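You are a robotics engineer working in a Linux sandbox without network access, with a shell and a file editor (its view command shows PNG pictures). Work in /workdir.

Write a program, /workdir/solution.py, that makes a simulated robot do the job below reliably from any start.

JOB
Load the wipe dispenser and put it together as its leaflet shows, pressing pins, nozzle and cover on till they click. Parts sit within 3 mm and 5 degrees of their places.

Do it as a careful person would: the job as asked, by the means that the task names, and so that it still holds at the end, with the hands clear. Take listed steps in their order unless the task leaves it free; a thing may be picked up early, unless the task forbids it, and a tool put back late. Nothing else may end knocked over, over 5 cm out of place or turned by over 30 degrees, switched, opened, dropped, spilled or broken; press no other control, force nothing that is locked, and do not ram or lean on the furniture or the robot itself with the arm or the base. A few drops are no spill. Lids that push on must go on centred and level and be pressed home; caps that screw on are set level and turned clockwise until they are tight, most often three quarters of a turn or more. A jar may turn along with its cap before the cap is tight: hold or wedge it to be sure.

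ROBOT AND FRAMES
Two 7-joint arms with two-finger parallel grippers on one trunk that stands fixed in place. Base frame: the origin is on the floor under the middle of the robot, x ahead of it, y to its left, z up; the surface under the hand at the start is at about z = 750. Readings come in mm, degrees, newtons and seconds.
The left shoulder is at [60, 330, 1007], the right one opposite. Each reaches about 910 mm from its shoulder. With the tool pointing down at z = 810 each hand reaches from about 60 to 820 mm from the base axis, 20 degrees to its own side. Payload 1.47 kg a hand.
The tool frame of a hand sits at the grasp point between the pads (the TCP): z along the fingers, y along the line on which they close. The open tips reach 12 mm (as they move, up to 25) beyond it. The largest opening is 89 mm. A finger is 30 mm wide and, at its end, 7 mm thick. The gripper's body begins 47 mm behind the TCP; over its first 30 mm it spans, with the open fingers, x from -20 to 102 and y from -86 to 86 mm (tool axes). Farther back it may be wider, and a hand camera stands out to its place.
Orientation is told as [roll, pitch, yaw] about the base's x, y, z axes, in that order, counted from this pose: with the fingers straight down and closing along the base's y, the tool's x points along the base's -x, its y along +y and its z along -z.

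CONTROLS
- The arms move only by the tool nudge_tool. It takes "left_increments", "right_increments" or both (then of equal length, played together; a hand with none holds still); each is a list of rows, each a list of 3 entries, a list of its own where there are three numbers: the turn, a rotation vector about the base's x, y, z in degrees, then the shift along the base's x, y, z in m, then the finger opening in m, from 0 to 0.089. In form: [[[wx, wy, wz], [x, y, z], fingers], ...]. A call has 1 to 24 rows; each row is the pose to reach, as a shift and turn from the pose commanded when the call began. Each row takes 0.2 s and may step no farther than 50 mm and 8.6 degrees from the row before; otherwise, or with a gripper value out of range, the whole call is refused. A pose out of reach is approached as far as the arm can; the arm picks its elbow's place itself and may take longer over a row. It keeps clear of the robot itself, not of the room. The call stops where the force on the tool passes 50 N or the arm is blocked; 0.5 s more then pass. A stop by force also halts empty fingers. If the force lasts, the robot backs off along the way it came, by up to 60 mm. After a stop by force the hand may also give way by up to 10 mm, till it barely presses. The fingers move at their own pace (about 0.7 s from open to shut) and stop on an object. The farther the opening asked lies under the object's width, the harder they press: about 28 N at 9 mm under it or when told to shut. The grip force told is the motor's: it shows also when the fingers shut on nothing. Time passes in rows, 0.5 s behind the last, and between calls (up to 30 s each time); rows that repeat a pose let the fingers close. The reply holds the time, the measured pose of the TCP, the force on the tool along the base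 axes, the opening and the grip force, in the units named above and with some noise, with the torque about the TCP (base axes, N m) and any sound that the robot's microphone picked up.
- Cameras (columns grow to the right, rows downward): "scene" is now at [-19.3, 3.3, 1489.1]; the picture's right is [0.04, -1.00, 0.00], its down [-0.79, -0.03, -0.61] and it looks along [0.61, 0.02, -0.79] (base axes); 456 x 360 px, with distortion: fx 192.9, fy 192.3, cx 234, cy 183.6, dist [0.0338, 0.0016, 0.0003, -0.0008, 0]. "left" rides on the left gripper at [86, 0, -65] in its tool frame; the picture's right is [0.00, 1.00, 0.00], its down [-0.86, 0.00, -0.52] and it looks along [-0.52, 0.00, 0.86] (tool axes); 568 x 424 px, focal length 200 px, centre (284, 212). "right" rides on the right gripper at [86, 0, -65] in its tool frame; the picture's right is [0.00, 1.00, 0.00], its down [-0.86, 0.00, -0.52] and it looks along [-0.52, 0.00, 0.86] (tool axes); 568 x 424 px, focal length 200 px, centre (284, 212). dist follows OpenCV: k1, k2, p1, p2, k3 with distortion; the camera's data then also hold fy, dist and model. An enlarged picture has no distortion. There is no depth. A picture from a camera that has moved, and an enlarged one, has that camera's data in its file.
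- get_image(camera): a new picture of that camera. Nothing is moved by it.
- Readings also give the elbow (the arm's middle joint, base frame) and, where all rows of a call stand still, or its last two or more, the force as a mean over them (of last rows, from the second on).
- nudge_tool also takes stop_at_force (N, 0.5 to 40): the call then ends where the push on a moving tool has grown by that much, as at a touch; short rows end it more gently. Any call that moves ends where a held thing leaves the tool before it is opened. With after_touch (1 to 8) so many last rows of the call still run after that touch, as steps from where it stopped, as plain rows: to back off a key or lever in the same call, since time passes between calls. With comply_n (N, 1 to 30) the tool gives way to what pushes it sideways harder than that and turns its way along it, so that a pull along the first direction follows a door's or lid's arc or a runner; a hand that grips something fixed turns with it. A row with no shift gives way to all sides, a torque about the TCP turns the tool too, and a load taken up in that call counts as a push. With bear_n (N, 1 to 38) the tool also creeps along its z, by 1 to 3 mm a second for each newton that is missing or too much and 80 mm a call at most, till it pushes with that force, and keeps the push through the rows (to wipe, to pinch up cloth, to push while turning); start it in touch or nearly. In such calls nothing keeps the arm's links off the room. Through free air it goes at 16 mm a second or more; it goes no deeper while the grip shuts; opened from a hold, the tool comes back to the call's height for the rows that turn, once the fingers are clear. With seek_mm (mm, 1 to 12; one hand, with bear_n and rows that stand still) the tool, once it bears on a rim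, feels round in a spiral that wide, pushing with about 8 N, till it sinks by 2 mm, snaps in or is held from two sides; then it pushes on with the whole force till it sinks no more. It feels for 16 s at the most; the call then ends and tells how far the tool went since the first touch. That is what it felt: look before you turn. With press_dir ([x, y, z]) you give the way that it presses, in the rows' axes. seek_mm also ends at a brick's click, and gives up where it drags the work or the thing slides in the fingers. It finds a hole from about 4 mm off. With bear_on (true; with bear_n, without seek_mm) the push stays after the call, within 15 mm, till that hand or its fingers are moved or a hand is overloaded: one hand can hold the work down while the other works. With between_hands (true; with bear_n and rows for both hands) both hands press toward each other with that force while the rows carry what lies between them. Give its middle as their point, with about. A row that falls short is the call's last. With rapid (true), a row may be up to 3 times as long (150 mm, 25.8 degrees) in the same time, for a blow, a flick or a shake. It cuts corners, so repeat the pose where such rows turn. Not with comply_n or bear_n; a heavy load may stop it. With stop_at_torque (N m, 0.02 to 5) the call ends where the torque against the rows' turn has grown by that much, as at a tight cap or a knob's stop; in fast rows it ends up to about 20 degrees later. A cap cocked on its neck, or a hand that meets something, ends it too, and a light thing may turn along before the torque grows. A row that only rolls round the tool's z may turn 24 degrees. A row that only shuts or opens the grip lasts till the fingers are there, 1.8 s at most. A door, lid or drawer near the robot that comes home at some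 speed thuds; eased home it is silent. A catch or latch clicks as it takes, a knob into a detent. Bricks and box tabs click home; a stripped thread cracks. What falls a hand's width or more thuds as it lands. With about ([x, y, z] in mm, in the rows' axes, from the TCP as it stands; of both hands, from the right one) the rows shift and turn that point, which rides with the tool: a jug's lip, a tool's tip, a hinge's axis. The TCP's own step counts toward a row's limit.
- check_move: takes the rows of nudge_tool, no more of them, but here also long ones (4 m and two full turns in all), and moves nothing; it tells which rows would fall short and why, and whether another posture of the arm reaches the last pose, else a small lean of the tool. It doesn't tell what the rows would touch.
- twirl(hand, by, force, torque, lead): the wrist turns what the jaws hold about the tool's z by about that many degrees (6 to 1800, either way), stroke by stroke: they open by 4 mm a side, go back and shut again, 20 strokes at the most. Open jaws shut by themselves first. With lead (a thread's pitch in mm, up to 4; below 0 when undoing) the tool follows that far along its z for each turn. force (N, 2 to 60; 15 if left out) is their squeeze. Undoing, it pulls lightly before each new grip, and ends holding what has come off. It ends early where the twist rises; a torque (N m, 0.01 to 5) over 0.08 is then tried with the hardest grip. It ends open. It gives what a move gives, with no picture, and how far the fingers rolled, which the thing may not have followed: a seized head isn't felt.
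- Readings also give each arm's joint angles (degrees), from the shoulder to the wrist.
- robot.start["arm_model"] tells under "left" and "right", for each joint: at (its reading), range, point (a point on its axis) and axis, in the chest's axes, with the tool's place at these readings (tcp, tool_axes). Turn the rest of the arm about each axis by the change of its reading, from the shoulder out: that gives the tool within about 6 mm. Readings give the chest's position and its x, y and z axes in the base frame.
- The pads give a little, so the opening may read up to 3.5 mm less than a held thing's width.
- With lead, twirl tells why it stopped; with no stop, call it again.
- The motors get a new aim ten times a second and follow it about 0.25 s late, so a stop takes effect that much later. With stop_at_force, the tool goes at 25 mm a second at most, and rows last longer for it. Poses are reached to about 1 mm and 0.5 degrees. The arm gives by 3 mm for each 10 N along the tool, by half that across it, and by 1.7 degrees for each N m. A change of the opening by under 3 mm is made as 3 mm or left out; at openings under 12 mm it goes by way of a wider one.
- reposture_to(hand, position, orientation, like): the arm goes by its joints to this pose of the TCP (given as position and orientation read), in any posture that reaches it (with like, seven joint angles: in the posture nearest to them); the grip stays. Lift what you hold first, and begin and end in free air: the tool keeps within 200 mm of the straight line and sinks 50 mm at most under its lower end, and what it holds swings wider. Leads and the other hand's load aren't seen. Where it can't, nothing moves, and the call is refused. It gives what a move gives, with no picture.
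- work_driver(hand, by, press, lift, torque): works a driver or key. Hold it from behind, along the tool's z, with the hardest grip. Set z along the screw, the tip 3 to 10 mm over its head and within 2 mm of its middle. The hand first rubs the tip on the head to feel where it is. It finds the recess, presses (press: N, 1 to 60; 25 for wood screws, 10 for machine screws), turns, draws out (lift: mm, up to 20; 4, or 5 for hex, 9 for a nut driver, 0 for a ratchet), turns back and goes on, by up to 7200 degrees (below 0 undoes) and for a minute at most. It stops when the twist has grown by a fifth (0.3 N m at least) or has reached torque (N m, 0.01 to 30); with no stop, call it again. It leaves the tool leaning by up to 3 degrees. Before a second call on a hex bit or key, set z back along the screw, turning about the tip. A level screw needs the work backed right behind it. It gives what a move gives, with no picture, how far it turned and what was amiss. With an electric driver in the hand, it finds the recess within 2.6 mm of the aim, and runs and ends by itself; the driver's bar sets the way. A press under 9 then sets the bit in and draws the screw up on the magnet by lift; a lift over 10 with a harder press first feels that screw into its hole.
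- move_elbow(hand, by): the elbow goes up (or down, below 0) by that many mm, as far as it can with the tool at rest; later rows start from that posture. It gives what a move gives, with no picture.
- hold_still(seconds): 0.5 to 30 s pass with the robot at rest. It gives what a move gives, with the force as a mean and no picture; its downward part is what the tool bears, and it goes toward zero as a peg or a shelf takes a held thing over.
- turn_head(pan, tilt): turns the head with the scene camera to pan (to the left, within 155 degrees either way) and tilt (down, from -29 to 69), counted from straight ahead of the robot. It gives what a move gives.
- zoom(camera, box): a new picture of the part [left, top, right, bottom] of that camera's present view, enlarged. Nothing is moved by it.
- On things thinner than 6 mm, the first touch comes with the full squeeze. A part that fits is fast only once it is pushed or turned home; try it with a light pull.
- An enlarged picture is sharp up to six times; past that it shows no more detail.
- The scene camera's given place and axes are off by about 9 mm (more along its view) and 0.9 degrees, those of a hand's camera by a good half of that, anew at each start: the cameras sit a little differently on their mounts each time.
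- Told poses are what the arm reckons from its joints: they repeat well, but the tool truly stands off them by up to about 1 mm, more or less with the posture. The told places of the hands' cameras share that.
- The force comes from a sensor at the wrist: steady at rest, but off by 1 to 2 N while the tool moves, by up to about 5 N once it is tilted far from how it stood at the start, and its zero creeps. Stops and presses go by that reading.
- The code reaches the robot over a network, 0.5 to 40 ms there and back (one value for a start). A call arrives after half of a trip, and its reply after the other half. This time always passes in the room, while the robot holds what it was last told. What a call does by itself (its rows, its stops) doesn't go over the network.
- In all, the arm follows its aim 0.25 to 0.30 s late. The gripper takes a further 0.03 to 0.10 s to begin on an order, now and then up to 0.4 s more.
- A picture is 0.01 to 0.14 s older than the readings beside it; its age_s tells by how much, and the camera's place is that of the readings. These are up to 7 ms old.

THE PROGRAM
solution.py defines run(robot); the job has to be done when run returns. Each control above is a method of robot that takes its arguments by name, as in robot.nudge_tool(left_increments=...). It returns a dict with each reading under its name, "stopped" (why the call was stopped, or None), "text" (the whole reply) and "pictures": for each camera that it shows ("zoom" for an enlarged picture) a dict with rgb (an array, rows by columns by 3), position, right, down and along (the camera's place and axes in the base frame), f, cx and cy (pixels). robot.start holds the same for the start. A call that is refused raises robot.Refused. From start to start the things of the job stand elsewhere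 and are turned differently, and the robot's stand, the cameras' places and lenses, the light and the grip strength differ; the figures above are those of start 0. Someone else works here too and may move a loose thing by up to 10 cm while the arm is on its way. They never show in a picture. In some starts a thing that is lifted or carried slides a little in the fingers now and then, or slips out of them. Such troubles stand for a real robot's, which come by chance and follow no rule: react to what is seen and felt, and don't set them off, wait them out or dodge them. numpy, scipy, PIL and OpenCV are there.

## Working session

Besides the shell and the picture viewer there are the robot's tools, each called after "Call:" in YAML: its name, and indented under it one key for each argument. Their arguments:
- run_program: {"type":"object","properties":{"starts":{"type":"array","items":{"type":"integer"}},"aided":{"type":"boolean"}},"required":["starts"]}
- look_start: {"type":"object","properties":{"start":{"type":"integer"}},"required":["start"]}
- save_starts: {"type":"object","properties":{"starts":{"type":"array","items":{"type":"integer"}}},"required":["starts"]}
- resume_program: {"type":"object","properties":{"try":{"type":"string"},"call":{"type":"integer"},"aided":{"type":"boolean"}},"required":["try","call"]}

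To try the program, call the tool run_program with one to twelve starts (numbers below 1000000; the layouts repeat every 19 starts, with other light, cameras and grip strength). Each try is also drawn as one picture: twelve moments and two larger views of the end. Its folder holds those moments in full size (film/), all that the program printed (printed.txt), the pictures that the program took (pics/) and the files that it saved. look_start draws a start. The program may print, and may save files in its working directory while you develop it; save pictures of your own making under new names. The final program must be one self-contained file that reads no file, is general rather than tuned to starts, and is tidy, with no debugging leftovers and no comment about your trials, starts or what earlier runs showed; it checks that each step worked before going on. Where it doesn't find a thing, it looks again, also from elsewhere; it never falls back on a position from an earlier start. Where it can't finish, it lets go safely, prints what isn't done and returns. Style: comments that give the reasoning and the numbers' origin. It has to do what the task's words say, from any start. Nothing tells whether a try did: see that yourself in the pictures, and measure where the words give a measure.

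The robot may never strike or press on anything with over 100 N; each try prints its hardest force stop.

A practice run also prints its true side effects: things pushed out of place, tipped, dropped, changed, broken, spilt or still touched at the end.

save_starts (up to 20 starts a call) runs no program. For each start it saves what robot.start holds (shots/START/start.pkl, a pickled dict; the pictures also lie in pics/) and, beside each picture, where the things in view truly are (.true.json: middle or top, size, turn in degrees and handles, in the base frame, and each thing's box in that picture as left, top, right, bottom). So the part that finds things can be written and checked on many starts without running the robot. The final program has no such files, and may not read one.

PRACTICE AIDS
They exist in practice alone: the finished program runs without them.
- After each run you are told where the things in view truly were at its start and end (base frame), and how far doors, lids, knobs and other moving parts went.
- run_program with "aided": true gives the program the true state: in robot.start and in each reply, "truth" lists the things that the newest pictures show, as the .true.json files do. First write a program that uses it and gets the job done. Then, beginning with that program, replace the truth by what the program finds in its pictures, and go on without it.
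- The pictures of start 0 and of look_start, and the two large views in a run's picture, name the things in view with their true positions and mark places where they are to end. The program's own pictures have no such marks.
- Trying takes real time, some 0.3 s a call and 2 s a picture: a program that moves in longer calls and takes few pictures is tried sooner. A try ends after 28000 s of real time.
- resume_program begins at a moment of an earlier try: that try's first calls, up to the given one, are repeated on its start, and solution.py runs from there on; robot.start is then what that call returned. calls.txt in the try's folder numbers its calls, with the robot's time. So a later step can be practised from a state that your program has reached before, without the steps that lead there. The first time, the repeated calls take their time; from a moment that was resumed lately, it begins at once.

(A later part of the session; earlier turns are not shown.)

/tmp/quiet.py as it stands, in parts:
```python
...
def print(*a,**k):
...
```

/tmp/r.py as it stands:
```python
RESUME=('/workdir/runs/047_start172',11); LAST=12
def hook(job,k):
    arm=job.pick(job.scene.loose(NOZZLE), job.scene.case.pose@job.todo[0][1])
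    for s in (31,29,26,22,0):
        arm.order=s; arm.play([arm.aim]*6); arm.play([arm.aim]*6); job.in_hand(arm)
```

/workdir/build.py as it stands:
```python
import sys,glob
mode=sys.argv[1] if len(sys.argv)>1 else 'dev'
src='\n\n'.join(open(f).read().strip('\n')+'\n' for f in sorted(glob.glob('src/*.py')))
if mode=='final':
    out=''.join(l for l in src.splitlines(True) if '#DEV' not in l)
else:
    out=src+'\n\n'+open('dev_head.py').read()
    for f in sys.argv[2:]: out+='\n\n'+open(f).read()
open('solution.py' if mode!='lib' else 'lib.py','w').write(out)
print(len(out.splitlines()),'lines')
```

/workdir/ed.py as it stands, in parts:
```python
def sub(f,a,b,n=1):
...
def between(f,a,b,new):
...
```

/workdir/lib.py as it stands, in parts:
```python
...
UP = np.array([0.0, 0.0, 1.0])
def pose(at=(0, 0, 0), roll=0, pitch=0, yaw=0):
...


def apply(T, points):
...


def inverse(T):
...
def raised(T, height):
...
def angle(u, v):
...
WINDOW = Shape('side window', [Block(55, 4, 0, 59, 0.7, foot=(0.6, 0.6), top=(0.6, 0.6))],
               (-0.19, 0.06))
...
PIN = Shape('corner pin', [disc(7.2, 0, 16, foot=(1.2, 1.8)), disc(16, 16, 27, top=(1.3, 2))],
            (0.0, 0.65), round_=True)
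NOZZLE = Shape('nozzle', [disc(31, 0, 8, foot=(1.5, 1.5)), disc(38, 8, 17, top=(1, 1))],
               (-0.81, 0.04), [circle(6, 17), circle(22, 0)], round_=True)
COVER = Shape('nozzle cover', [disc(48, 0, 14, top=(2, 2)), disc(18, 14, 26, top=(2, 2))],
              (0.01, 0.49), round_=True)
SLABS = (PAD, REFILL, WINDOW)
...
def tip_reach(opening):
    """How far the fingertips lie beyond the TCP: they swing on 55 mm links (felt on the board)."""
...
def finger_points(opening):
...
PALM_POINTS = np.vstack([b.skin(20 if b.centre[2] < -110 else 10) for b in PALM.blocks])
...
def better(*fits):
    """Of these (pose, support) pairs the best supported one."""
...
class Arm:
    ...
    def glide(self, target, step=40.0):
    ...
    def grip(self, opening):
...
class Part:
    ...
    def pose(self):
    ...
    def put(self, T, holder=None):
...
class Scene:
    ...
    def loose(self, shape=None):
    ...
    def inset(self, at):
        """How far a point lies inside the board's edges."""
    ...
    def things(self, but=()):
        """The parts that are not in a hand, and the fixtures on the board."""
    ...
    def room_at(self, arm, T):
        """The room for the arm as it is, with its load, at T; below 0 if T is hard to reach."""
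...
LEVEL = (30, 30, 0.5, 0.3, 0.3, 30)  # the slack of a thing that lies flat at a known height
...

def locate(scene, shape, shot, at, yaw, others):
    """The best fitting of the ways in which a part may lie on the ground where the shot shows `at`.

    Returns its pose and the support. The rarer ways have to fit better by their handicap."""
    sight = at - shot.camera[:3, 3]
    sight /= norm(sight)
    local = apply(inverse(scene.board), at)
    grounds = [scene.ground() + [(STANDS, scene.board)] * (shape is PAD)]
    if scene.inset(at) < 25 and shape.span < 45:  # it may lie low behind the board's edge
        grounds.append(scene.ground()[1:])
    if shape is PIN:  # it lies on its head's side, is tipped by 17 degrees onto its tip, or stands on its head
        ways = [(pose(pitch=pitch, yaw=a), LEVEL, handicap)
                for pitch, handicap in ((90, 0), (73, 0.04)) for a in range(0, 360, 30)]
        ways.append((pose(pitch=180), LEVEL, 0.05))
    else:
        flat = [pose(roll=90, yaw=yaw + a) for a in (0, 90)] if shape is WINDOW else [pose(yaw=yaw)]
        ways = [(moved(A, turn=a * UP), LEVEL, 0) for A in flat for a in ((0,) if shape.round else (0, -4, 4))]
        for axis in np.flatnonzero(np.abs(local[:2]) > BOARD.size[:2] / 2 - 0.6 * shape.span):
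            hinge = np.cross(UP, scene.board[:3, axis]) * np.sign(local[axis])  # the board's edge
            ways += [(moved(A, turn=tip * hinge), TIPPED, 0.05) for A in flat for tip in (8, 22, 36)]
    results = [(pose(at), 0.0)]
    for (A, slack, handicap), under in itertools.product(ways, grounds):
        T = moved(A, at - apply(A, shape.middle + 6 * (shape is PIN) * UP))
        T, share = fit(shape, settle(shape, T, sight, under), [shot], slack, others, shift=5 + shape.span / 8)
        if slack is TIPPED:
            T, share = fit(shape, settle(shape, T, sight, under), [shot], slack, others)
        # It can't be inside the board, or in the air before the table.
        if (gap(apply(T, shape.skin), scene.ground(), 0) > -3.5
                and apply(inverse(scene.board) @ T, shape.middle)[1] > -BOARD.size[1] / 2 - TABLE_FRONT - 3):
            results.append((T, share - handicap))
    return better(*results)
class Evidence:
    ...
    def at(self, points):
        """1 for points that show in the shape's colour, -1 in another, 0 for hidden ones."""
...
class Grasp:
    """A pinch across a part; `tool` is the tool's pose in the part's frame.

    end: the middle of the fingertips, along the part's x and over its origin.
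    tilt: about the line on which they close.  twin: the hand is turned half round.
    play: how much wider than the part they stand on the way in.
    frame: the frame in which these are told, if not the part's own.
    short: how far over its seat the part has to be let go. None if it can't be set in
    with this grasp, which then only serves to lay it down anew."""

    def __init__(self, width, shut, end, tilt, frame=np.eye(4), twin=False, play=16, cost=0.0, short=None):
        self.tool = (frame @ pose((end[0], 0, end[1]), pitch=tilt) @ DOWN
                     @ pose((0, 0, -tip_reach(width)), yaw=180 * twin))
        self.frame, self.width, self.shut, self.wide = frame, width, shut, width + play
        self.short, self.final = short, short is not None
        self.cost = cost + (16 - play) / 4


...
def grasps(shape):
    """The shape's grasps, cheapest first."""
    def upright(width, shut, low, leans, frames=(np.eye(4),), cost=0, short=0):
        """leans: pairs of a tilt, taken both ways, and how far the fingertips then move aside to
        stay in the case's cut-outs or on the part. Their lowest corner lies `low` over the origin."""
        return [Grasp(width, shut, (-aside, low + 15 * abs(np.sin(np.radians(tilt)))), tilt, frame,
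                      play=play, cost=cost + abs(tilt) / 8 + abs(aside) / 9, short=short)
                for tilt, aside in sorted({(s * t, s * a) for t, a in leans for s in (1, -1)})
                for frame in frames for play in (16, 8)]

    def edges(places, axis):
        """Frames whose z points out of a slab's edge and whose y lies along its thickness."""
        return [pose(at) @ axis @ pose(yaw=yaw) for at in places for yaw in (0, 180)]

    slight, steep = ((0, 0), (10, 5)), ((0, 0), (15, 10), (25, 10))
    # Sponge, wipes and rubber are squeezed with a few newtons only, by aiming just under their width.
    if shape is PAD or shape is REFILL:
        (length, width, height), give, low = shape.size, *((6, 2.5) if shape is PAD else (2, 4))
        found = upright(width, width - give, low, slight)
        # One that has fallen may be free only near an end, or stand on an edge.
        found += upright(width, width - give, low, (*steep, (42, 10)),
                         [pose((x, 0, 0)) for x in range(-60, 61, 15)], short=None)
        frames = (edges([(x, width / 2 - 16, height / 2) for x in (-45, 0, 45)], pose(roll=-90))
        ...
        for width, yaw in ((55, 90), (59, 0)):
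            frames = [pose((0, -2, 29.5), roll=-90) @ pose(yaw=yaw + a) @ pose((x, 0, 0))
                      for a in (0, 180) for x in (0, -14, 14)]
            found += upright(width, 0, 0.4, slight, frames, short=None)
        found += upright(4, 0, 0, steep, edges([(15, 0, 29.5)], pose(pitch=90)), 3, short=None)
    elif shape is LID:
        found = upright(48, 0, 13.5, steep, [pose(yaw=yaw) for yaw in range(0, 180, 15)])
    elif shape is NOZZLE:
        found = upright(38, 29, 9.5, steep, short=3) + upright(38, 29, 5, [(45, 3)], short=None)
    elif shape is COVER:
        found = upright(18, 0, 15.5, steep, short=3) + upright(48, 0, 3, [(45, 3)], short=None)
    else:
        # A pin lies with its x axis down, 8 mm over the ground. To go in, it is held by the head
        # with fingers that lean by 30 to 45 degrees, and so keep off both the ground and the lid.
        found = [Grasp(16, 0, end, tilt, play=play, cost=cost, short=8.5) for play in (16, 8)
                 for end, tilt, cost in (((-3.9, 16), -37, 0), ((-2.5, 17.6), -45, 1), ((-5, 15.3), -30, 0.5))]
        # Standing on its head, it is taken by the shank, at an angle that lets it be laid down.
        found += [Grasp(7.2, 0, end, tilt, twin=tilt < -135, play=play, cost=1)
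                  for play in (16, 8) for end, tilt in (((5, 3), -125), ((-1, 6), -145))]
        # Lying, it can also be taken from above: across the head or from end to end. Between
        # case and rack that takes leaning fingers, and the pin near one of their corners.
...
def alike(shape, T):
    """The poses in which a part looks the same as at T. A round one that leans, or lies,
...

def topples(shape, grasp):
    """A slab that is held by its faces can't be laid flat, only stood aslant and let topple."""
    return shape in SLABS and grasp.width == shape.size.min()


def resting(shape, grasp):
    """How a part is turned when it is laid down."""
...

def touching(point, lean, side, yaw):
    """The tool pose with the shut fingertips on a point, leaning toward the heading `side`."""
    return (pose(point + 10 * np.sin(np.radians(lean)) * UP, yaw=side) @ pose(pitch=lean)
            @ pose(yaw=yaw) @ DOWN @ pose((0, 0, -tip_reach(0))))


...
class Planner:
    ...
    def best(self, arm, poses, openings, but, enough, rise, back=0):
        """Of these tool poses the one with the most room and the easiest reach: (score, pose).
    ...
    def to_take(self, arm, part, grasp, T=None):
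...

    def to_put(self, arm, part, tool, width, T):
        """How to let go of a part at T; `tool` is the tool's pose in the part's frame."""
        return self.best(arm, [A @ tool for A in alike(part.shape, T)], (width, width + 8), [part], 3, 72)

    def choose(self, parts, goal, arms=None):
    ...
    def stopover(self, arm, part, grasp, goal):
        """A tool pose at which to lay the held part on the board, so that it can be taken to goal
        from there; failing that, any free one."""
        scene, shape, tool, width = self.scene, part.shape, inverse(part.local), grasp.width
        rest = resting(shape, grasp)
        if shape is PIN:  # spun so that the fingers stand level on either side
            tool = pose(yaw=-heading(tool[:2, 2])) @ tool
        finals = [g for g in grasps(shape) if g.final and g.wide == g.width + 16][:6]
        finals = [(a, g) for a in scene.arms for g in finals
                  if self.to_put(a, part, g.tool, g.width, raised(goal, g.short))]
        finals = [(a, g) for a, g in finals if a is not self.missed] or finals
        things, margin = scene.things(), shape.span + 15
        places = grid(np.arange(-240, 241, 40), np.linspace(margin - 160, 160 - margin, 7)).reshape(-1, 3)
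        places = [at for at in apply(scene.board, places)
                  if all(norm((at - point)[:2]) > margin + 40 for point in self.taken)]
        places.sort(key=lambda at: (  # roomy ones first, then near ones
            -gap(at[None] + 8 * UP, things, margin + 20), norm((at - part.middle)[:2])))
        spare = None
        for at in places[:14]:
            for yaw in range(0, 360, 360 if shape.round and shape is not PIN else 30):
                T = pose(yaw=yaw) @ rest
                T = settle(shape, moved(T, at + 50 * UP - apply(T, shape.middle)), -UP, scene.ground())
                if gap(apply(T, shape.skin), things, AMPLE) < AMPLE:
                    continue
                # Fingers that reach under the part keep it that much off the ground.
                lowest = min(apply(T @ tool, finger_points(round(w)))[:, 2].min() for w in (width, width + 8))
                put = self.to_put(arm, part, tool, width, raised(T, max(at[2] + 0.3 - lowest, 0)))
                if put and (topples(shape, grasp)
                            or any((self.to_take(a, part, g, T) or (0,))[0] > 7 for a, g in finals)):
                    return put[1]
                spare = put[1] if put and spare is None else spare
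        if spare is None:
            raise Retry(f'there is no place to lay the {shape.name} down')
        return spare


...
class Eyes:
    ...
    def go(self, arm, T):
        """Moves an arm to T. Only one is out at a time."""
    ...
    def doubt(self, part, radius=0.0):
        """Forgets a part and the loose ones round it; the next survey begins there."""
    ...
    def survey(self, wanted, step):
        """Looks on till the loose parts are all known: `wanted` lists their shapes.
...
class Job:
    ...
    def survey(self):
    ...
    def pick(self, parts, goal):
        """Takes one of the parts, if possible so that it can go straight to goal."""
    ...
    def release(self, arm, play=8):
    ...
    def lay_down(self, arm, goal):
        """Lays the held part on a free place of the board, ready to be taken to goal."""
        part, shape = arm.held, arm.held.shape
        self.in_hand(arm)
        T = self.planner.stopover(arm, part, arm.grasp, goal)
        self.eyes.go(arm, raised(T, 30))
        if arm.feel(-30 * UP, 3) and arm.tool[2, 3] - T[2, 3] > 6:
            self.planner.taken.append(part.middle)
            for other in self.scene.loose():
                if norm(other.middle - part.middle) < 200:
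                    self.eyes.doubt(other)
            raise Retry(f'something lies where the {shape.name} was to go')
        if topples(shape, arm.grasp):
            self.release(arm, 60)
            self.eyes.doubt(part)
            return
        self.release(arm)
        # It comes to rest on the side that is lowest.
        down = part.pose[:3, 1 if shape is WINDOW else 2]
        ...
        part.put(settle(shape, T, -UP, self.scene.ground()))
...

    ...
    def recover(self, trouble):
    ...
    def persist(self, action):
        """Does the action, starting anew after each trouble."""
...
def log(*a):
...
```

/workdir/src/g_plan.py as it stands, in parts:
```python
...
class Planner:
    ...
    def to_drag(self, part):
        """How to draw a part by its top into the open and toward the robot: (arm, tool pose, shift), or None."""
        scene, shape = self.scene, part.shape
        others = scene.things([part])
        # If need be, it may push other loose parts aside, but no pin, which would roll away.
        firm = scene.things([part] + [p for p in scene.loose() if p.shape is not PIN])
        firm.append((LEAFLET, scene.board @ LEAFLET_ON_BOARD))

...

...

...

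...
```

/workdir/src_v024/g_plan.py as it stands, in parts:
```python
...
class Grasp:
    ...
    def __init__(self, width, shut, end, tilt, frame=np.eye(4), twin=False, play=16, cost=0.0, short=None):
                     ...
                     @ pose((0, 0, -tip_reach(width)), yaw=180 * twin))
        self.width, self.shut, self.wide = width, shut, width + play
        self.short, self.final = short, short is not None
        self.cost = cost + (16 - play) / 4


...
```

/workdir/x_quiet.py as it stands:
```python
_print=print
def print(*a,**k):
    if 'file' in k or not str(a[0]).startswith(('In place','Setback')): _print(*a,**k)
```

```bash
cd /workdir; cat > /tmp/e4.py <<'E'
from ed import *
# grasps
sub('g_plan.py','''    with this grasp, which then only serves to lay it down anew."""

    def __init__(self, width, shut, end, tilt, frame=np.eye(4), twin=False, play=16, cost=0.0, short=None):
''','''    with this grasp, which then only serves to lay it down anew.
    aslant: if the hand can't lay it flat, the turn in which it is stood up and let topple."""

    def __init__(self, width, shut, end, tilt, frame=np.eye(4), twin=False, play=16, cost=0.0,
                 short=None, aslant=None):
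''')
sub('g_plan.py','''        self.frame, self.width, self.shut, self.wide = frame, width, shut, width + play
        self.short, self.final = short, short is not None
''','''        self.width, self.shut, self.wide = width, shut, width + play
        self.short, self.final, self.aslant = short, short is not None, aslant
''')
sub('g_plan.py','''        return [Grasp(width, shut, (-aside, low + 15 * abs(np.sin(np.radians(tilt)))), tilt, frame,
                      play=play, cost=cost + abs(tilt) / 8 + abs(aside) / 9, short=short)
''','''        by_faces = shape in SLABS and width == shape.size.min()
        return [Grasp(width, shut, (-aside, low + 15 * abs(np.sin(np.radians(tilt)))), tilt, frame,
                      play=play, cost=cost + abs(tilt) / 8 + abs(aside) / 9, short=short,
                      aslant=pose(roll=25) @ inverse(frame) if by_faces and short is None else None)
''')
sub('g_plan.py','''    slight, steep = ((0, 0), (10, 5))''','''    def righting(width, shut, height):
        """For a round part on its rim or overturned: a pinch on its wall, at that height. The hand can
        lean 40 degrees toward its camera and 62 away from it, so one on its top needs two turns."""
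        return [Grasp(width, shut, pose((0, height, 0), yaw=-tilt)[:2] @ (-aside, -depth, 0, 1), tilt, twin=True,
                      play=play, cost=4 - tilt / 60 + aside / 4, aslant=pose(pitch=-tilt - 62))
                for tilt in (-65, -90, -115, -142) for depth, aside in ((7, 0), (3, 7)) for play in (16, 8)]

    slight, steep = ((0, 0), (10, 5))''')
sub('g_plan.py','''upright(38, 29, 5, [(45, 3)], short=None)
''','''upright(38, 29, 5, [(45, 3)], short=None)
        found += righting(38, 29, 9)
''')
sub('g_plan.py','''upright(48, 0, 3, [(45, 3)], short=None)
''','''upright(48, 0, 3, [(45, 3)], short=None)
        found += righting(48, 0, 6)
''')
between('g_plan.py','def topples(shape','def touching','')
sub('g_plan.py','''        rest = resting(shape, grasp)
        if shape is PIN:  # spun so that the fingers stand level on either side
''','''        topples = grasp.aslant is not None
        rest = grasp.aslant if topples else {PIN: pose(pitch=90), WINDOW: pose(roll=90)}.get(shape, pose())
        if shape is PIN:  # spun so that the fingers stand level on either side
''')
sub('g_plan.py','''            for yaw in range(0, 360, 360 if shape.round and shape is not PIN else 30):''','''            for yaw in range(0, 360, 360 if shape.round and rest[2, 2] == 1 else 30):''')
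sub('g_plan.py','''                put = self.to_put(arm, part, tool, width, raised(T, max(at[2] + 0.3 - lowest, 0)))
                if put and (topples(shape, grasp)
                            or any((self.to_take(a, part, g, T) or (0,))[0] > 7 for a, g in finals)):
''','''                put = self.to_put(arm, part, tool, width, raised(T, max(at[2] + 0.3 - lowest, 0)), topples)
                if put and (topples or any((self.to_take(a, part, g, T) or (0,))[0] > 7 for a, g in finals)):
''')
sub('g_plan.py','''    def to_put(self, arm, part, tool, width, T):
        """How to let go of a part at T; `tool` is the tool's pose in the part's frame."""
        return self.best(arm, [A @ tool for A in alike(part.shape, T)], (width, width + 8), [part], 3, 72)
''','''    def to_put(self, arm, part, tool, width, T, just_so=False):
        """How to let go of a part at T, or at a pose that is alike; `tool` is told in the part's frame."""
        poses = [A @ tool for A in ([T] if just_so else alike(part.shape, T))]
        return self.best(arm, poses, (width, width + 8), [part], 3, 72)
''')
sub('i_job.py','''        if topples(shape, arm.grasp):
            self.release(arm, 60)
''','''        if arm.grasp.aslant is not None:
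            self.release(arm, 60 if shape in SLABS else 12)
''')
# locate
between('f_find.py','    if shape is PIN:  # it lies on its head','    else:\n        flat','''    ways = [(pose(pitch=pitch, yaw=a), LEVEL, handicap) for pitch, handicap in TUMBLED.get(shape, ())
            for a in range(0, 360, 30 if pitch < 180 else 360)]
''')
sub('f_find.py','''    else:
        flat = [pose(roll=90, yaw=yaw + a) for a in (0, 90)] if shape is WINDOW else [pose(yaw=yaw)]
        ways = [''','''    if shape is not PIN:
        flat = [pose(roll=90, yaw=yaw + a) for a in (0, 90)] if shape is WINDOW else [pose(yaw=yaw)]
        ways += [''')
sub('f_find.py','''    for (A, slack, handicap), under in itertools.product(ways, grounds):
''','''    for (A, slack, handicap), under in itertools.product(sorted(ways, key=lambda way: way[2]), grounds):
        if better(*results)[1] > 1 - handicap:
            break
''')
sub('f_find.py','''

def locate(''','''# The tilts at which a round part rests: on its rim, on two of its edges, or on its top. With handicaps.
TUMBLED = {PIN: ((90, 0), (73, 0.04), (180, 0.05)), NOZZLE: ((90, 0.1), (63, 0.1), (180, 0.05)),
           COVER: ((90, 0.1), (141, 0.1), (180, 0.05))}


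def locate(''')
E
python3 /tmp/e4.py; grep -n "\.frame\|topples\|resting" src/*.py; python3 build.py lib; cat > /tmp/t.py <<'E'
from lib import *
for sh in (NOZZLE,COVER):
  for g in grasps(sh):
    if g.aslant is None or g.wide!=g.width+16: continue
    P=apply(g.tool,finger_points(round(g.width))); tip=apply(g.tool,(0,0,tip_reach(g.width)))
    out=[]
    for ph in ([63,90,180] if sh is NOZZLE else [90,141,180])+[None]:
        T=g.aslant if ph is None else pose(pitch=ph); low=apply(T,sh.skin)[:,2].min()
        W=T@g.tool
        out.append('%s lean %.0f cam%s tip %.1f palm %.0f'%(ph,angle(W[:3,2],-UP),'^' if W[2,0]>0 else 'v',apply(T,P)[:,2].min()-low,apply(W,PALM_POINTS)[:,2].min()-low) if W[2,2]<-0.4 else '')
    print(sh.name,tip.round(1),'%.1f'%g.cost,' | '.join(o for o in out if o))
E
PYTHONPATH=. python3 /tmp/t.py
```

```text
src/g_plan.py:260:        topples = grasp.aslant is not None
src/g_plan.py:261:        rest = grasp.aslant if topples else {PIN: pose(pitch=90), WINDOW: pose(roll=90)}.get(shape, pose())
src/g_plan.py:283:                put = self.to_put(arm, part, tool, width, raised(T, max(at[2] + 0.3 - lowest, 0)), topples)
src/g_plan.py:284:                if put and (topples or any((self.to_take(a, part, g, T) or (0,))[0] > 7 for a, g in finals)):
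2245 linesTraceback (most recent call last):
  File "/tmp/t.py", line 1, in <module>
    from lib import *
  File "/workdir/lib.py", line 14, in <module>
    import cv2
ModuleNotFoundError: No module named 'cv2'
```

```bash
cd /workdir; echo $PYTHONPATH; cp /tmp/t.py t_right.py; python3 t_right.py
```

```text
nozzle [6.3 0.  6. ] 5.1 63 lean 2 cam^ tip 10.5 palm 81 | 90 lean 25 camv tip 7.4 palm 48 | None lean 62 cam^ tip -5.5 palm 4
nozzle [7. 0. 9.] 5.5 63 lean 27 cam^ tip 6.0 palm 66 | 90 lean 0 cam^ tip 11.9 palm 83 | None lean 62 cam^ tip -0.1 palm 10
nozzle [ 6.3  0.  12. ] 5.9 63 lean 52 cam^ tip 2.9 palm 32 | 90 lean 25 cam^ tip 7.4 palm 69 | 180 lean 65 camv tip -7.4 palm -55 | None lean 62 cam^ tip 2.4 palm 12
nozzle [ 4.3  0.  14.5] 6.4 90 lean 52 cam^ tip 4.1 palm 33 | 180 lean 38 camv tip -5.5 palm 7 | None lean 62 cam^ tip 3.5 palm 13
nozzle [-0.2  0.   1.4] 6.8 63 lean 2 cam^ tip 14.2 palm 85 | 90 lean 25 camv tip 14.0 palm 55 | None lean 62 cam^ tip -9.8 palm -0
nozzle [3. 0. 2.] 7.2 63 lean 27 cam^ tip 6.4 palm 66 | 90 lean 0 cam^ tip 15.9 palm 87 | None lean 62 cam^ tip -4.4 palm 5
nozzle [5.7 0.  3.9] 7.7 63 lean 52 cam^ tip -0.1 palm 29 | 90 lean 25 cam^ tip 8.1 palm 69 | 180 lean 65 camv tip 0.7 palm -47 | None lean 62 cam^ tip -1.9 palm 8
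nozzle [7.4 0.  7.1] 8.1 90 lean 52 cam^ tip 1.0 palm 30 | 180 lean 38 camv tip 2.0 palm 14 | None lean 62 cam^ tip -0.8 palm 9
nozzle cover [6.3 0.  3. ] 5.1 90 lean 25 camv tip 12.4 palm 52 | None lean 62 cam^ tip -8.1 palm 1
nozzle cover [7. 0. 6.] 5.5 90 lean 0 cam^ tip 16.9 palm 87 | 141 lean 51 camv tip 6.5 palm -11 | None lean 62 cam^ tip 1.2 palm 10
nozzle cover [6.3 0.  9. ] 5.9 90 lean 25 cam^ tip 12.4 palm 73 | 141 lean 26 camv tip 9.6 palm 47 | 180 lean 65 camv tip 4.6 palm -43 | None lean 62 cam^ tip 7.4 palm 17
nozzle cover [ 4.3  0.  11.5] 6.4 90 lean 52 cam^ tip 9.0 palm 37 | 141 lean 1 cam^ tip 14.1 palm 84 | 180 lean 38 camv tip 6.5 palm 18 | None lean 62 cam^ tip 9.3 palm 18
nozzle cover [-0.2  0.  -1.6] 6.8 90 lean 25 camv tip 19.0 palm 59 | None lean 62 cam^ tip -12.4 palm -3
nozzle cover [ 3.  0. -1.] 7.2 90 lean 0 cam^ tip 20.9 palm 91 | 141 lean 51 camv tip 14.4 palm -3 | None lean 62 cam^ tip -3.1 palm 6
nozzle cover [5.7 0.  0.9] 7.7 90 lean 25 cam^ tip 13.1 palm 73 | 141 lean 26 camv tip 16.3 palm 54 | 180 lean 65 camv tip 12.7 palm -35 | None lean 62 cam^ tip 3.1 palm 12
nozzle cover [7.4 0.  4.1] 8.1 90 lean 52 cam^ tip 6.0 palm 34 | 141 lean 1 cam^ tip 18.0 palm 88 | 180 lean 38 camv tip 14.0 palm 25 | None lean 62 cam^ tip 5.0 palm 14
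```

```bash
cd /workdir; cat > /tmp/e5.py <<'E'
from ed import *
sub('g_plan.py','''                for tilt in (-65, -90, -115, -142) for depth, aside in ((7, 0), (3, 7)) for play in (16, 8)]
''','''                for tilt, depth, aside in ((-65, 7, 0), (-90, 7, 0), (-115, 7, 0), (-142, 7, 0), (-142, 3, 7))
                for play in (16, 8)]
''')
E
python3 /tmp/e5.py; awk '$1>=508 && $1<=545' runs/047_start172/log.txt | cut -c1-130 | grep -v 'aligned\|in hand\|track' | sed -n '1,3p;14,30p'; sed -n '524,532p' runs/047_start172/calls.txt | cut -c1-100
echo "RESUME=('/workdir/runs/047_start172',11)" > /tmp/r.py; python3 build.py dev x_run.py x_quiet.py /tmp/r.py
```

```text
 508      . r 0 reposture [350.0 -349.9 1040.5 | 0.0 -0.1 90.2] F [-0.1  0.3  0.6] w 0.0 22.5 q [-5, -37, 1, 138, 1, 80, 85] 
 509      . r 3  [350.1 -349.8 1040.3 | 0.1 -0.1 90.3] F [-0.22  0.07  0.53] w 0.0 22.7 q [-5, -37, 1, 138, 1, 80, 85] 
 510 in case [-75.6 -28.7 61.7 | -0.1 0.4 0.0] 1.0
 519      . r 7 {'stop_at_force': 4.0} [403.3 -187.9 796.3 | 0.2 0.1 -85.8] F [-0.5  0.2  0.4] w 54.1 0.1 q [25, 0, -2, 149, 0, 30
 520      . r 4  [403.3 -187.9 796.4 | 0.1 0.1 -85.8] F [-0.52  0.07  0.67] w 34.7 4.3 q [25, 0, -2, 149, 0, 30, -72] 
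 520 gripped 34.7 4.3 [-0.15 -0.19 -0.28]
 521      . r 6  [402.9 -187.5 836.4 | 0.2 0.1 -85.8] F [-0.39  0.02  0.41] w 34.7 3.6 q [24, -6, -2, 148, 0, 38, -72] 
 522      . r 3  [403.1 -187.9 859.9 | 0.2 0.1 -85.8] F [-0.53  0.01  0.72] w 34.7 3.4 q [24, -9, -2, 146, 0, 43, -72] 
 523      . r 0 reposture [575.2 -98.1 910.6 | -0.9 0.3 -56.5] F [-1.   0.   0.3] w 33.3 0.1 q [24, 22, 1, 98, 0, 61, -99] stopped
 523 RETRY the nozzle slipped out of the fingers
 524      . r 2  [575.5 -98.7 941.6 | -0.6 0.3 -56.7] F [-0.5  0.1  0. ] w 33.3 0.1 q [23, 20, 1, 95, 0, 66, -99] 
 525      . r 0 reposture [638.7 -127.7 960.5 | -0.1 12.2 -25.1] F [-0.2  0.3  1.1] w 33.3 0.0 q [16, 39, 1, 61, 7, 89, -139] 
 526      . r 3  [638.6 -127.9 960.6 | -0.2 12.1 -25.2] F [-0.12  0.26  0.97] w 33.3 0.0 q [16, 39, 1, 62, 7, 89, -139] 
 528 in case [2.7 -5.6 79.8 | -0.2 -0.2 0.0] 0.19
 529 in case [-0.8 2.2 82.5 | -0.2 -0.3 0.0] 0.24
 530 in case [-0.0 2.1 84.6 | -0.0 -0.2 -0.0] 0.21
 531 spot nozzle [501.2 -117.5 762.1 | -0.0 0.0 -89.9] 0.48
 532      . r 0 reposture [565.6 -93.8 979.9 | -0.1 -13.9 -25.0] F [-0.5 -0.1  0.4] w 33.3 0.1 q [30, 10, -1, 105, -13, 57, -120] 
 533      . r 3  [565.9 -94.0 980.0 | -0.1 -13.9 -25.0] F [-0.51 -0.14  0.49] w 33.3 0.1 q [30, 10, -1, 105, -13, 57, -120] 
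 535      . r 0 reposture [579.1 -89.0 979.3 | -0.1 -14.0 -114.9] F [-0.6 -0.5  0.5] w 33.3 0.0 q [28, 30, 0, 72, -8, 89, -36] 
524 791.7 s nudge_tool
525 793.3 s reposture_to
526 794.5 s nudge_tool
527 794.5 s zoom
528 794.5 s zoom
529 794.7 s zoom
530 794.8 s zoom
531 795.0 s zoom
532 797.0 s reposture_to
2295 lines
```

Call:
resume_program:
  try: "047_start172"
  call: 526

```text
start 172: the program ran to its end; ended at 891 s after 75 calls; force stops 0; side effects: none; picture: runs/049_start172/film.png
truly, at the start (base frame, mm): moisture pad middle [660.0, 175.0, 775.0], turned -90.0 degrees; wipe refill middle [433.0, 149.0, 770.0], turned -85.0 degrees; wipe refill middle [450.0, 293.0, 770.0], turned 0.0 degrees; weight plate middle [477.0, -46.0, 769.0], turned -122.0 degrees; side window middle [555.0, 326.0, 792.0], turned 0.0 degrees; side window middle [555.0, 286.0, 792.0], turned 0.0 degrees; dispenser lid middle [671.0, -336.0, 773.0], turned -123.0 degrees; corner pin middle [460.0, 62.0, 770.0], turned 73.0 degrees; corner pin middle [442.0, -269.0, 770.0], turned -80.0 degrees; corner pin middle [583.0, -172.0, 770.0], turned 43.0 degrees; corner pin middle [506.0, -424.0, 770.0], turned -115.0 degrees; nozzle middle [403.0, -188.0, 770.0], turned -16.0 degrees; nozzle cover middle [426.0, -391.0, 775.0], turned 32.0 degrees; dispenser case middle [600.0, -40.0, 798.0], turned -90.0 degrees; dispenser parts board middle [555.0, -40.0, 764.0], turned -90.0 degrees; dispenser leaflet middle [821.0, 0.0, 883.0], turned -90.0 degrees
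truly, at the end (base frame, mm): wipe refill middle [601.0, -39.0, 808.0], turned -90.0 degrees; weight plate middle [603.0, -41.0, 823.0], turned 90.0 degrees; side window middle [564.0, -40.0, 804.0], turned -90.0 degrees; dispenser lid middle [600.0, -40.0, 839.0], turned -90.0 degrees; corner pin middle [629.0, 35.0, 838.0], turned 90.0 degrees; corner pin middle [571.0, -115.0, 838.0], turned -100.0 degrees; corner pin middle [571.0, 35.0, 837.0], turned 139.0 degrees; corner pin middle [629.0, -115.0, 838.0], turned -86.0 degrees; nozzle middle [600.0, -40.0, 851.0], turned -75.0 degrees; nozzle cover middle [600.0, -40.0, 863.0], turned 116.0 degrees
truly, parts that move: navy bottle lid turns from 0 (shut) to 150 (open) degrees: -0 at the start, -0 to -0 on the way, -0 at the end
DONE
```

```bash
cd /workdir; grep -v ' \. \| press ' runs/049_start172/log.txt | cut -c1-140 | head -30; sed -n '520,528p' runs/049_start172/calls.txt | cut -c1-100; wc -l runs/049_start172/calls.txt
```

```text
 511 STATE 11
 511 pick nozzle right [403.3 -188.4 796.0 | -0.0 -0.0 -90.7] 38 54 3
 515 far [403.4 -188.4 762.2 | -0.0 -0.0 -89.9] 0.99
 517 near [403.3 -188.3 762.4 | -0.0 0.0 -89.9] 0.97
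 520 gripped 32.0 9.1 [-0.29 -0.24 -0.29]
 525 in hand [-0.12  0.04  0.34] [ 0.07 -0.45  0.01] 0.91
 526 track [600.7 -40.2 762.5 | -0.0 0.0 -89.7] 0.98 1
 528 in hand [ 0.23  0.03 -0.25] [-0.04 -0.67 -0.  ] 0.93
 529 track [600.7 -40.2 762.4 | 0.0 0.0 -89.7] 0.99 2
 530 aligned (0, 0) [ 0.51  0.56 -0.05]
 531 lowered nozzle False 3.35 [-0.4  0.3  0.6]
 534 in case [-0.3 -0.3 81.1 | 0.0 0.0 -60.0] 0.96
 547 in case [0.4 -0.7 79.7 | 0.3 -1.0 -0.0] 1.0
 547 STATE 12
 547 pick nozzle cover right [426.2 -391.3 803.1 | 0.0 -0.0 -131.0] 18 34 3
 550 far [426.2 -391.1 762.3 | -0.0 -0.0 -89.9] 0.99
 552 near [426.2 -391.1 762.3 | -0.0 -0.0 -89.9] 1.0
 555 gripped 17.9 28.0 [ 0.13  0.31 -0.13]
 560 in hand [-0.02  0.07 -0.18] [-0.01  0.15  0.  ] 0.98
 561 track [599.9 -40.6 762.2 | 0.0 -0.0 -89.9] 1.0 1
 563 in hand [-0.03  0.1  -0.06] [-0.01 -0.19  0.01] 1.0
 564 track [599.9 -40.6 762.2 | 0.0 -0.0 -89.9] 1.0 2
 565 aligned (0, 0) [-0.53  0.13  0.21]
 566 lowered nozzle cover False 3.09 [-0.3  0.3  0.5]
 569 in case [-0.1 0.2 89.4 | -0.0 0.3 45.0] 1.0
 582 in case [0.1 -0.1 87.6 | -0.1 -0.3 0.0] 0.99
 582 STATE 13
 585 real 167.16
520 785.8 s nudge_tool
521 787.6 s nudge_tool
522 788.9 s nudge_tool
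523 791.0 s reposture_to
524 792.0 s nudge_tool
525 793.4 s reposture_to
526 794.5 s nudge_tool
527 795.5 s hold_still
528 797.1 s nudge_tool
601 runs/049_start172/calls.txt
```

```bash
cd /workdir; cat > x_flip.py <<'E'
FLIPS={11:[(0,97),(4,180)],12:[(0,97),(3,170)]}
def hook(job,k):
    global grasps
    real=grasps; shape,seat=job.todo[0]; goal=job.scene.case.pose@seat
    for n,pitch in FLIPS.get(k,()):
        R=sorted([g for g in real(shape) if g.aslant is not None and g.wide==g.width+16],key=lambda g:g.cost)
        g=copy.copy(R[n]); g.aslant=pose(pitch=pitch)
        if n==0: g=Grasp(g.width,g.shut,(-3,17.5 if shape is NOZZLE else 15),-58,twin=True,aslant=g.aslant)
        grasps=lambda s:[g]
        def act():
            if not job.carrier and (job.eyes.doubts or not job.scene.loose(shape)): job.survey()
            job.lay_down(job.carrier or job.pick(job.scene.loose(shape),goal),goal)
        try: job.persist(act)
        except Retry as e: log('FLIP failed',e)
        grasps=real
        log('FLIPPED',n,pitch)
E
echo "RESUME=('/workdir/runs/047_start172',11)" > /tmp/r.py; python3 build.py dev x_run.py x_quiet.py /tmp/r.py x_flip.py
```

```text
2313 lines
```

Call:
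resume_program:
  try: "047_start172"
  call: 510

```text
start 172: the program ran to its end; ended at 1680 s after 443 calls; force stops 0; side effects: none; picture: runs/050_start172/film.png
truly, at the start (base frame, mm): moisture pad middle [660.0, 175.0, 775.0], turned -90.0 degrees; wipe refill middle [433.0, 149.0, 770.0], turned -85.0 degrees; wipe refill middle [450.0, 293.0, 770.0], turned 0.0 degrees; weight plate middle [477.0, -46.0, 769.0], turned -122.0 degrees; side window middle [555.0, 326.0, 792.0], turned 0.0 degrees; side window middle [555.0, 286.0, 792.0], turned 0.0 degrees; dispenser lid middle [671.0, -336.0, 773.0], turned -123.0 degrees; corner pin middle [460.0, 62.0, 770.0], turned 73.0 degrees; corner pin middle [442.0, -269.0, 770.0], turned -80.0 degrees; corner pin middle [583.0, -172.0, 770.0], turned 43.0 degrees; corner pin middle [506.0, -424.0, 770.0], turned -115.0 degrees; nozzle middle [403.0, -188.0, 770.0], turned -16.0 degrees; nozzle cover middle [426.0, -391.0, 775.0], turned 32.0 degrees; dispenser case middle [600.0, -40.0, 798.0], turned -90.0 degrees; dispenser parts board middle [555.0, -40.0, 764.0], turned -90.0 degrees; dispenser leaflet middle [821.0, 0.0, 883.0], turned -90.0 degrees
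truly, at the end (base frame, mm): wipe refill middle [603.0, -39.0, 808.0], turned -90.0 degrees; weight plate middle [606.0, -40.0, 823.0], turned 90.0 degrees; side window middle [567.0, -40.0, 804.0], turned -90.0 degrees; dispenser lid middle [602.0, -40.0, 839.0], turned -90.0 degrees; corner pin middle [631.0, 36.0, 838.0], turned 90.0 degrees; corner pin middle [573.0, 35.0, 837.0], turned 139.0 degrees; corner pin middle [632.0, -114.0, 838.0], turned -86.0 degrees; nozzle middle [602.0, -40.0, 851.0], turned 156.0 degrees; nozzle cover middle [376.0, -314.0, 763.0], turned 118.0 degrees; dispenser parts board middle [558.0, -40.0, 764.0], turned -90.0 degrees
truly, parts that move: navy bottle lid turns from 0 (shut) to 150 (open) degrees: -0 at the start, -0 to -0 on the way, -0 at the end; navy bottle lid turns from 0 (shut) to 150 (open) degrees: -0 at the start, -0 to -0 on the way, -0 at the end; navy bottle lid turns from 0 (shut) to 150 (open) degrees: -0 at the start, -0 to -0 on the way, -0 at the end
FAILED at 12 IndexError('list index out of range')
```

```bash
cd /workdir; grep -v ' \. \| press \|track\|aligned' runs/050_start172/log.txt | cut -c1-140 | head -90
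```

```text
 511 STATE 11
 511 pick nozzle left [415.4 -168.1 792.5 | 0.0 58.0 59.3] 38 54 None
 514 far [403.0 -187.7 762.0 | -0.0 -0.0 -89.9] 0.95
 516 near [402.7 -188.2 761.3 | -0.1 -0.0 -89.9] 1.0
 519 gripped 31.2 6.3 [ 0.14  0.53 -0.82]
 521 in hand [ 0.57 -0.05  0.77] [-0.03  1.16 -0.06] 0.79
 522 swing refused [451.4 -177.9 900.0 | 0.0 -40.0 -120.1] [41.03 32.36  0.   91.07 47.86 58.38 74.13]
 528 FLIPPED 0 97
 533 spot nozzle [430.6 -226.3 762.0 | -0.0 -0.0 -89.9] 0.96
 533 found nozzle [430.6 -226.3 762.0 | -0.0 -0.0 -89.9]
 533 drag nozzle [430.6 -226.3 762.0 | -0.0 -0.0 -89.9] [22.5  26.81  0.  ]
 536 far [430.2 -226.2 762.0 | -0.0 -0.0 -89.9] 0.98
 540 RETRY the nozzle lies where the fingers do not fit
 544 spot nozzle [431.1 -226.5 762.0 | -0.0 -0.0 -89.9] 0.96
 544 found nozzle [431.1 -226.5 762.0 | -0.0 -0.0 -89.9]
 544 drag nozzle [431.1 -226.5 762.0 | -0.0 -0.0 -89.9] [22.5  26.81  0.  ]
 547 far [431.3 -226.3 762.0 | -0.0 -0.0 -89.9] 1.0
 551 RETRY the nozzle lies where the fingers do not fit
 555 spot nozzle [431.3 -225.0 762.0 | -0.0 -0.0 -89.9] 0.98
 555 found nozzle [431.3 -225.0 762.0 | -0.0 -0.0 -89.9]
 555 drag nozzle [431.3 -225.0 762.0 | -0.0 -0.0 -89.9] [22.5  26.81  0.  ]
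 558 far [431.6 -225.0 762.0 | -0.0 -0.0 -89.9] 0.99
 562 RETRY the nozzle lies where the fingers do not fit
 566 spot nozzle [431.8 -224.0 762.0 | -0.0 -0.0 -89.9] 0.99
 566 found nozzle [431.8 -224.0 762.0 | -0.0 -0.0 -89.9]
 566 drag nozzle [431.8 -224.0 762.0 | -0.0 -0.0 -89.9] [22.5  26.81  0.  ]
 569 far [431.6 -224.2 762.1 | -0.0 -0.0 -89.9] 0.99
 573 RETRY the nozzle lies where the fingers do not fit
 577 spot nozzle [431.8 -224.1 762.0 | -0.0 -0.0 -89.9] 0.94
 577 found nozzle [431.8 -224.1 762.0 | -0.0 -0.0 -89.9]
 577 drag nozzle [431.8 -224.1 762.0 | -0.0 -0.0 -89.9] [22.5  26.81  0.  ]
 580 far [431.9 -224.2 762.0 | -0.0 -0.0 -89.9] 1.0
 584 RETRY the nozzle lies where the fingers do not fit
 588 spot nozzle [431.6 -224.6 762.0 | -0.0 -0.0 -89.9] 0.95
 588 found nozzle [431.6 -224.6 762.0 | -0.0 -0.0 -89.9]
 588 drag nozzle [431.6 -224.6 762.0 | -0.0 -0.0 -89.9] [22.5  26.81  0.  ]
 591 far [432.0 -224.3 762.0 | -0.0 -0.0 -89.9] 0.99
 595 RETRY the nozzle lies where the fingers do not fit
 599 spot nozzle [431.7 -224.2 762.0 | -0.0 -0.0 -89.9] 0.94
 599 found nozzle [431.7 -224.2 762.0 | -0.0 -0.0 -89.9]
 599 drag nozzle [431.7 -224.2 762.0 | -0.0 -0.0 -89.9] [22.5  26.81  0.  ]
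 602 far [431.9 -223.7 762.0 | -0.0 -0.0 -89.9] 0.98
 606 RETRY the nozzle lies where the fingers do not fit
 610 spot nozzle [432.1 -223.7 762.0 | -0.0 -0.0 -89.9] 0.99
 610 found nozzle [432.1 -223.7 762.0 | -0.0 -0.0 -89.9]
 610 drag nozzle [432.1 -223.7 762.0 | -0.0 -0.0 -89.9] [22.5  26.81  0.  ]
 613 far [432.4 -223.3 762.0 | -0.0 -0.0 -89.9] 0.99
 617 RETRY the nozzle lies where the fingers do not fit
 622 spot nozzle [432.4 -223.0 762.0 | -0.0 -0.0 -89.9] 1.0
 622 found nozzle [432.4 -223.0 762.0 | -0.0 -0.0 -89.9]
 622 drag nozzle [432.4 -223.0 762.0 | -0.0 -0.0 -89.9] [22.5  26.81  0.  ]
 625 far [432.5 -223.1 762.0 | -0.0 -0.0 -89.9] 1.0
 629 RETRY the nozzle lies where the fingers do not fit
 633 spot nozzle [433.7 -223.0 762.0 | -0.0 -0.0 -89.9] 0.95
 633 found nozzle [433.7 -223.0 762.0 | -0.0 -0.0 -89.9]
 633 drag nozzle [433.7 -223.0 762.0 | -0.0 -0.0 -89.9] [22.5  26.81  0.  ]
 636 far [434.1 -222.9 762.1 | -0.0 -0.0 -89.9] 0.98
 640 RETRY the nozzle lies where the fingers do not fit
 644 spot nozzle [435.0 -222.0 762.0 | -0.0 -0.0 -89.9] 0.95
 644 found nozzle [435.0 -222.0 762.0 | -0.0 -0.0 -89.9]
 644 drag nozzle [435.0 -222.0 762.0 | -0.0 -0.0 -89.9] [17.5  30.31  0.  ]
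 647 far [435.6 -221.6 761.9 | -0.0 -0.0 -89.9] 0.98
 651 RETRY the nozzle lies where the fingers do not fit
 655 spot nozzle [435.5 -221.0 762.0 | -0.0 -0.0 -89.9] 0.93
 655 found nozzle [435.5 -221.0 762.0 | -0.0 -0.0 -89.9]
 655 drag nozzle [435.5 -221.0 762.0 | -0.0 -0.0 -89.9] [17.5  30.31  0.  ]
 658 far [435.3 -221.2 762.0 | -0.0 -0.0 -89.9] 0.98
 662 RETRY the nozzle lies where the fingers do not fit
 662 FLIP failed the nozzle lies where the fingers do not fit
 662 FLIPPED 4 180
 665 spot nozzle [433.7 -219.9 762.0 | -0.0 -0.0 -89.9] 0.94
 665 found nozzle [433.7 -219.9 762.0 | -0.0 -0.0 -89.9]
 665 pick nozzle right [433.7 -219.9 795.9 | -0.0 -0.0 -95.3] 38 54 3
 668 far [434.2 -219.9 762.1 | -0.0 -0.0 -89.9] 0.99
 670 near [434.1 -219.9 761.8 | -0.0 -0.1 -89.9] 0.98
 673 gripped 32.0 9.3 [-0.26 -0.28  0.08]
 678 in hand [0.19 0.07 0.91] [-0.14 -1.07 -0.02] 0.95
 681 in hand [0.49 0.08 0.39] [-0.04 -1.35 -0.  ] 0.97
 684 lowered nozzle False 3.82 [-1.4 -0.1  2.9]
 687 in case [0.0 -0.2 81.3 | 0.0 0.0 -45.0] 0.98
 700 in case [0.3 -0.2 80.0 | 0.3 -1.0 0.0] 0.99
 700 STATE 12
 700 pick nozzle cover right [430.5 -369.0 789.6 | 0.0 58.0 79.0] 48 64 None
 703 far [426.4 -390.9 762.3 | -0.0 -0.0 -89.9] 1.0
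 705 near [426.4 -391.0 762.4 | -0.0 -0.0 -90.0] 1.0
 708 gripped 45.1 27.8 [-0.27 -0.09  0.44]
 710 in hand [-0.12  0.25 -0.01] [-0.03 -0.34 -0.06] 0.97
 712 RETRY the nozzle cover slipped out of the fingers
 717 spot nozzle cover [363.0 -313.4 750.4 | 0.0 0.0 -89.9] 0.93
 717 found nozzle cover [363.0 -313.4 750.4 | 0.0 0.0 -89.9]
```

```bash
cd /workdir; awk '$1>=708' runs/050_start172/log.txt | grep -v ' \. \| press \|track\|aligned' | cut -c1-150 | sed -n '1,14p'; tail -16 runs/050_start172/log.txt | cut -c1-150; awk '$1>=708 && $1<=713' runs/050_start172/log.txt | grep ' \. ' | cut -c1-250
```

```text
 708 gripped 45.1 27.8 [-0.27 -0.09  0.44]
 710 in hand [-0.12  0.25 -0.01] [-0.03 -0.34 -0.06] 0.97
 712 RETRY the nozzle cover slipped out of the fingers
 717 spot nozzle cover [363.0 -313.4 750.4 | 0.0 0.0 -89.9] 0.93
 717 found nozzle cover [363.0 -313.4 750.4 | 0.0 0.0 -89.9]
 717 drag nozzle cover [363.0 -313.4 750.4 | 0.0 0.0 -89.9] [70.  0.  0.]
 720 far [363.2 -313.1 750.4 | -0.0 0.0 -89.9] 0.99
 724 RETRY the nozzle cover lies where the fingers do not fit
 728 spot nozzle cover [371.5 -313.5 750.1 | -0.0 -0.0 -89.9] 0.97
 728 found nozzle cover [371.5 -313.5 750.1 | -0.0 -0.0 -89.9]
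 728 drag nozzle cover [371.5 -313.5 750.1 | -0.0 -0.0 -89.9] [70.  0.  0.]
 731 far [371.4 -313.1 750.3 | -0.0 0.0 -89.9] 1.0
 735 RETRY the nozzle cover lies where the fingers do not fit
 739 spot nozzle cover [371.9 -313.8 750.1 | -0.0 0.0 -89.9] 0.94
                                ~~~~^^^^^^^^^^^^^^^^^^^^^^
  File "solution.py", line 2310, in hook
    try: job.persist(act)
         ~~~~~~~~~~~^^^^^
  File "solution.py", line 2180, in persist
    return action()
  File "solution.py", line 2309, in act
    job.lay_down(job.carrier or job.pick(job.scene.loose(shape),goal),goal)
                                ~~~~~~~~^^^^^^^^^^^^^^^^^^^^^^^^^^^^^
  File "solution.py", line 1815, in pick
    plan = self.planner.choose(parts, goal)
  File "solution.py", line 1367, in choose
    for grasp, arm, part in itertools.product(grasps(parts[0].shape), arms, parts):
                                                     ~~~~~^^^
IndexError: list index out of range
 952 real 1026.05
 708      . r 4  [428.6 -368.3 789.2 | -0.4 57.9 84.9] F [-0.71 -0.88 -0.51] w 45.1 27.8 q [27, 23, -6, 132, -52, 69, 155] 
 709      . r 6  [428.2 -368.5 829.3 | -0.4 57.9 84.9] F [-0.58 -0.77 -0.7 ] w 45.1 27.6 q [28, 16, -6, 134, -51, 73, 151] 
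 711      . r 3  [428.4 -368.1 860.3 | 0.1 58.0 85.0] F [-0.86 -0.96 -0.42] w 45.1 27.1 q [28, 12, -6, 133, -50, 77, 148] 
 712      . r 0 reposture [430.9 -330.4 849.5 | 0.5 -2.2 138.2] F [1.  0.3 0.5] w 0.0 21.9 q [4, -7, -4, 145, 1, 43, 41] stopped (right hand): the held thing left the tool; the commanded pose is now the measured one
 713      . r 7  [428.6 -330.9 940.2 | 0.6 -2.0 138.1] F [-0.5  0.3  0.7] w 0.0 21.5 q [4, -16, -4, 138, 0, 60, 42] 
```

```bash
cd /workdir; awk '$1>=740' runs/050_start172/log.txt | grep -v ' \. \| press \|track\|aligned\|found\|in case' | cut -c1-130 | tail -48 | head -34
```

```text
 816 drag nozzle cover [374.2 -313.5 750.1 | -0.0 0.0 -89.9] [70.  0.  0.]
 819 far [373.9 -313.3 750.2 | 0.0 0.0 -89.9] 1.0
 823 RETRY the nozzle cover lies where the fingers do not fit
 827 spot nozzle cover [374.7 -313.7 750.1 | -0.0 0.0 -89.9] 0.99
 827 drag nozzle cover [374.7 -313.7 750.1 | -0.0 0.0 -89.9] [70.  0.  0.]
 830 far [374.3 -313.3 750.3 | -0.0 -0.0 -89.9] 1.0
 834 RETRY the nozzle cover lies where the fingers do not fit
 834 FLIP failed the nozzle cover lies where the fingers do not fit
 834 FLIPPED 0 97
 837 spot nozzle cover [374.3 -314.0 750.1 | -0.0 0.0 -89.9] 0.97
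 837 drag nozzle cover [374.3 -314.0 750.1 | -0.0 0.0 -89.9] [70.  0.  0.]
 840 far [374.6 -313.6 750.4 | 0.0 -0.0 -89.9] 1.0
 844 RETRY the nozzle cover lies where the fingers do not fit
 849 spot nozzle cover [377.8 -314.0 758.2 | 21.4 -1.7 -90.2] 0.56
 857 hunt nozzle cover [ 444.61 -313.6   797.17] [377.3 -314.3 754.4 | 17.2 -5.7 -98.9] 0.82 3
 857 drag nozzle cover [377.3 -314.3 754.4 | 17.2 -5.7 -98.9] [70.  0.  0.]
 860 far [375.5 -315.1 753.1 | 8.3 -3.4 -98.4] 0.69
 864 RETRY the nozzle cover lies where the fingers do not fit
 869 spot nozzle cover [377.7 -314.0 757.3 | 21.0 -1.1 -88.0] 0.6
 877 hunt nozzle cover [ 443.77 -314.04  797.17] [373.1 -314.4 774.0 | -171.7 -7.6 -13.7] 0.35 3
 881 spot nozzle cover [381.8 -313.1 761.5 | 25.2 -8.7 -94.1] 0.47
 887 spot nozzle cover [735.3 299.1 774.0 | -42.9 90.0 47.8] 0.19
 887 spot nozzle cover [738.8 249.9 762.2 | 0.0 -0.0 -89.9] 0.36
 899 spot nozzle cover [378.0 -315.1 758.8 | 21.7 1.3 -90.6] 0.5
 903 spot nozzle cover [387.9 -315.3 762.6 | 3.8 -3.4 -87.4] 0.43
 920 spot nozzle cover [604.7 383.2 762.2 | 0.0 -0.0 -89.9] 0.28
 934 hunt nozzle cover [ 377.37 -314.35  797.17] [378.1 -315.0 774.3 | -165.7 6.7 43.3] 0.46 3
 943 hunt nozzle cover [ 377.37 -314.35  797.17] [378.2 -314.3 775.2 | -165.2 -3.4 89.0] 0.45 3
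 952 hunt nozzle cover [ 379.37 -312.35  797.17] [375.1 -316.6 774.3 | -164.1 -4.1 3.1] 0.32 3
Traceback (most recent call last):
  File "solution.py", line 2282, in run
    save(job,13-len(job.todo)); hook(job,13-len(job.todo)); job.persist(job.step)
                                ~~~~^^^^^^^^^^^^^^^^^^^^^^
  File "solution.py", line 2310, in hook
```

```bash
cd /workdir; cat > /tmp/e6.py <<'E'
from ed import *
sub('g_plan.py','''        scene, shape = self.scene, part.shape
        others = scene.things([part])
''','''        scene, shape = self.scene, part.shape
        if scene.inset(part.middle) < -5:  # from the table it would only be drawn against the board's edge
            return None
        others = scene.things([part])
''')
E
python3 /tmp/e6.py; cat > x_flip.py <<'E'
FLIPS={11:[140],12:[140]}
def hook(job,k):
    global grasps
    real=grasps; shape,seat=job.todo[0]; goal=job.scene.case.pose@seat
    for pitch in FLIPS.get(k,()):
        g=Grasp(38,29,(-3,17.5),-58,twin=True) if shape is NOZZLE else Grasp(18,0,(-3,27.5),-58,twin=True)
        grasps=lambda s:[g]
        try:
            arm=job.pick(job.scene.loose(shape),goal); part=arm.held; grasps=real; sg=np.sign(arm.chain.shoulder[1])
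            C=[pose((x,sg*y,762+z),yaw=yaw)@pose(pitch=pitch)@inverse(part.local) for z in (95,110,125) for x,y in ((470,150),(470,250),(520,250)) for yaw in range(0,360,15)]
            T=next(T for T in C if job.scene.room_at(arm,T)>6)
            job.eyes.go(arm,T); part.put(part.pose); arm.held=None; arm.grip(70); arm.glide(raised(arm.aim,40)); job.eyes.doubt(part)
            log('FLIPPED',part.pose)
        except Retry as e: log('FLIP failed',e); grasps=real; job.recover(e)
E
echo "RESUME=('/workdir/runs/047_start172',11)" > /tmp/r.py; python3 build.py dev x_run.py x_quiet.py /tmp/r.py x_flip.py
```

```text
2313 lines
```

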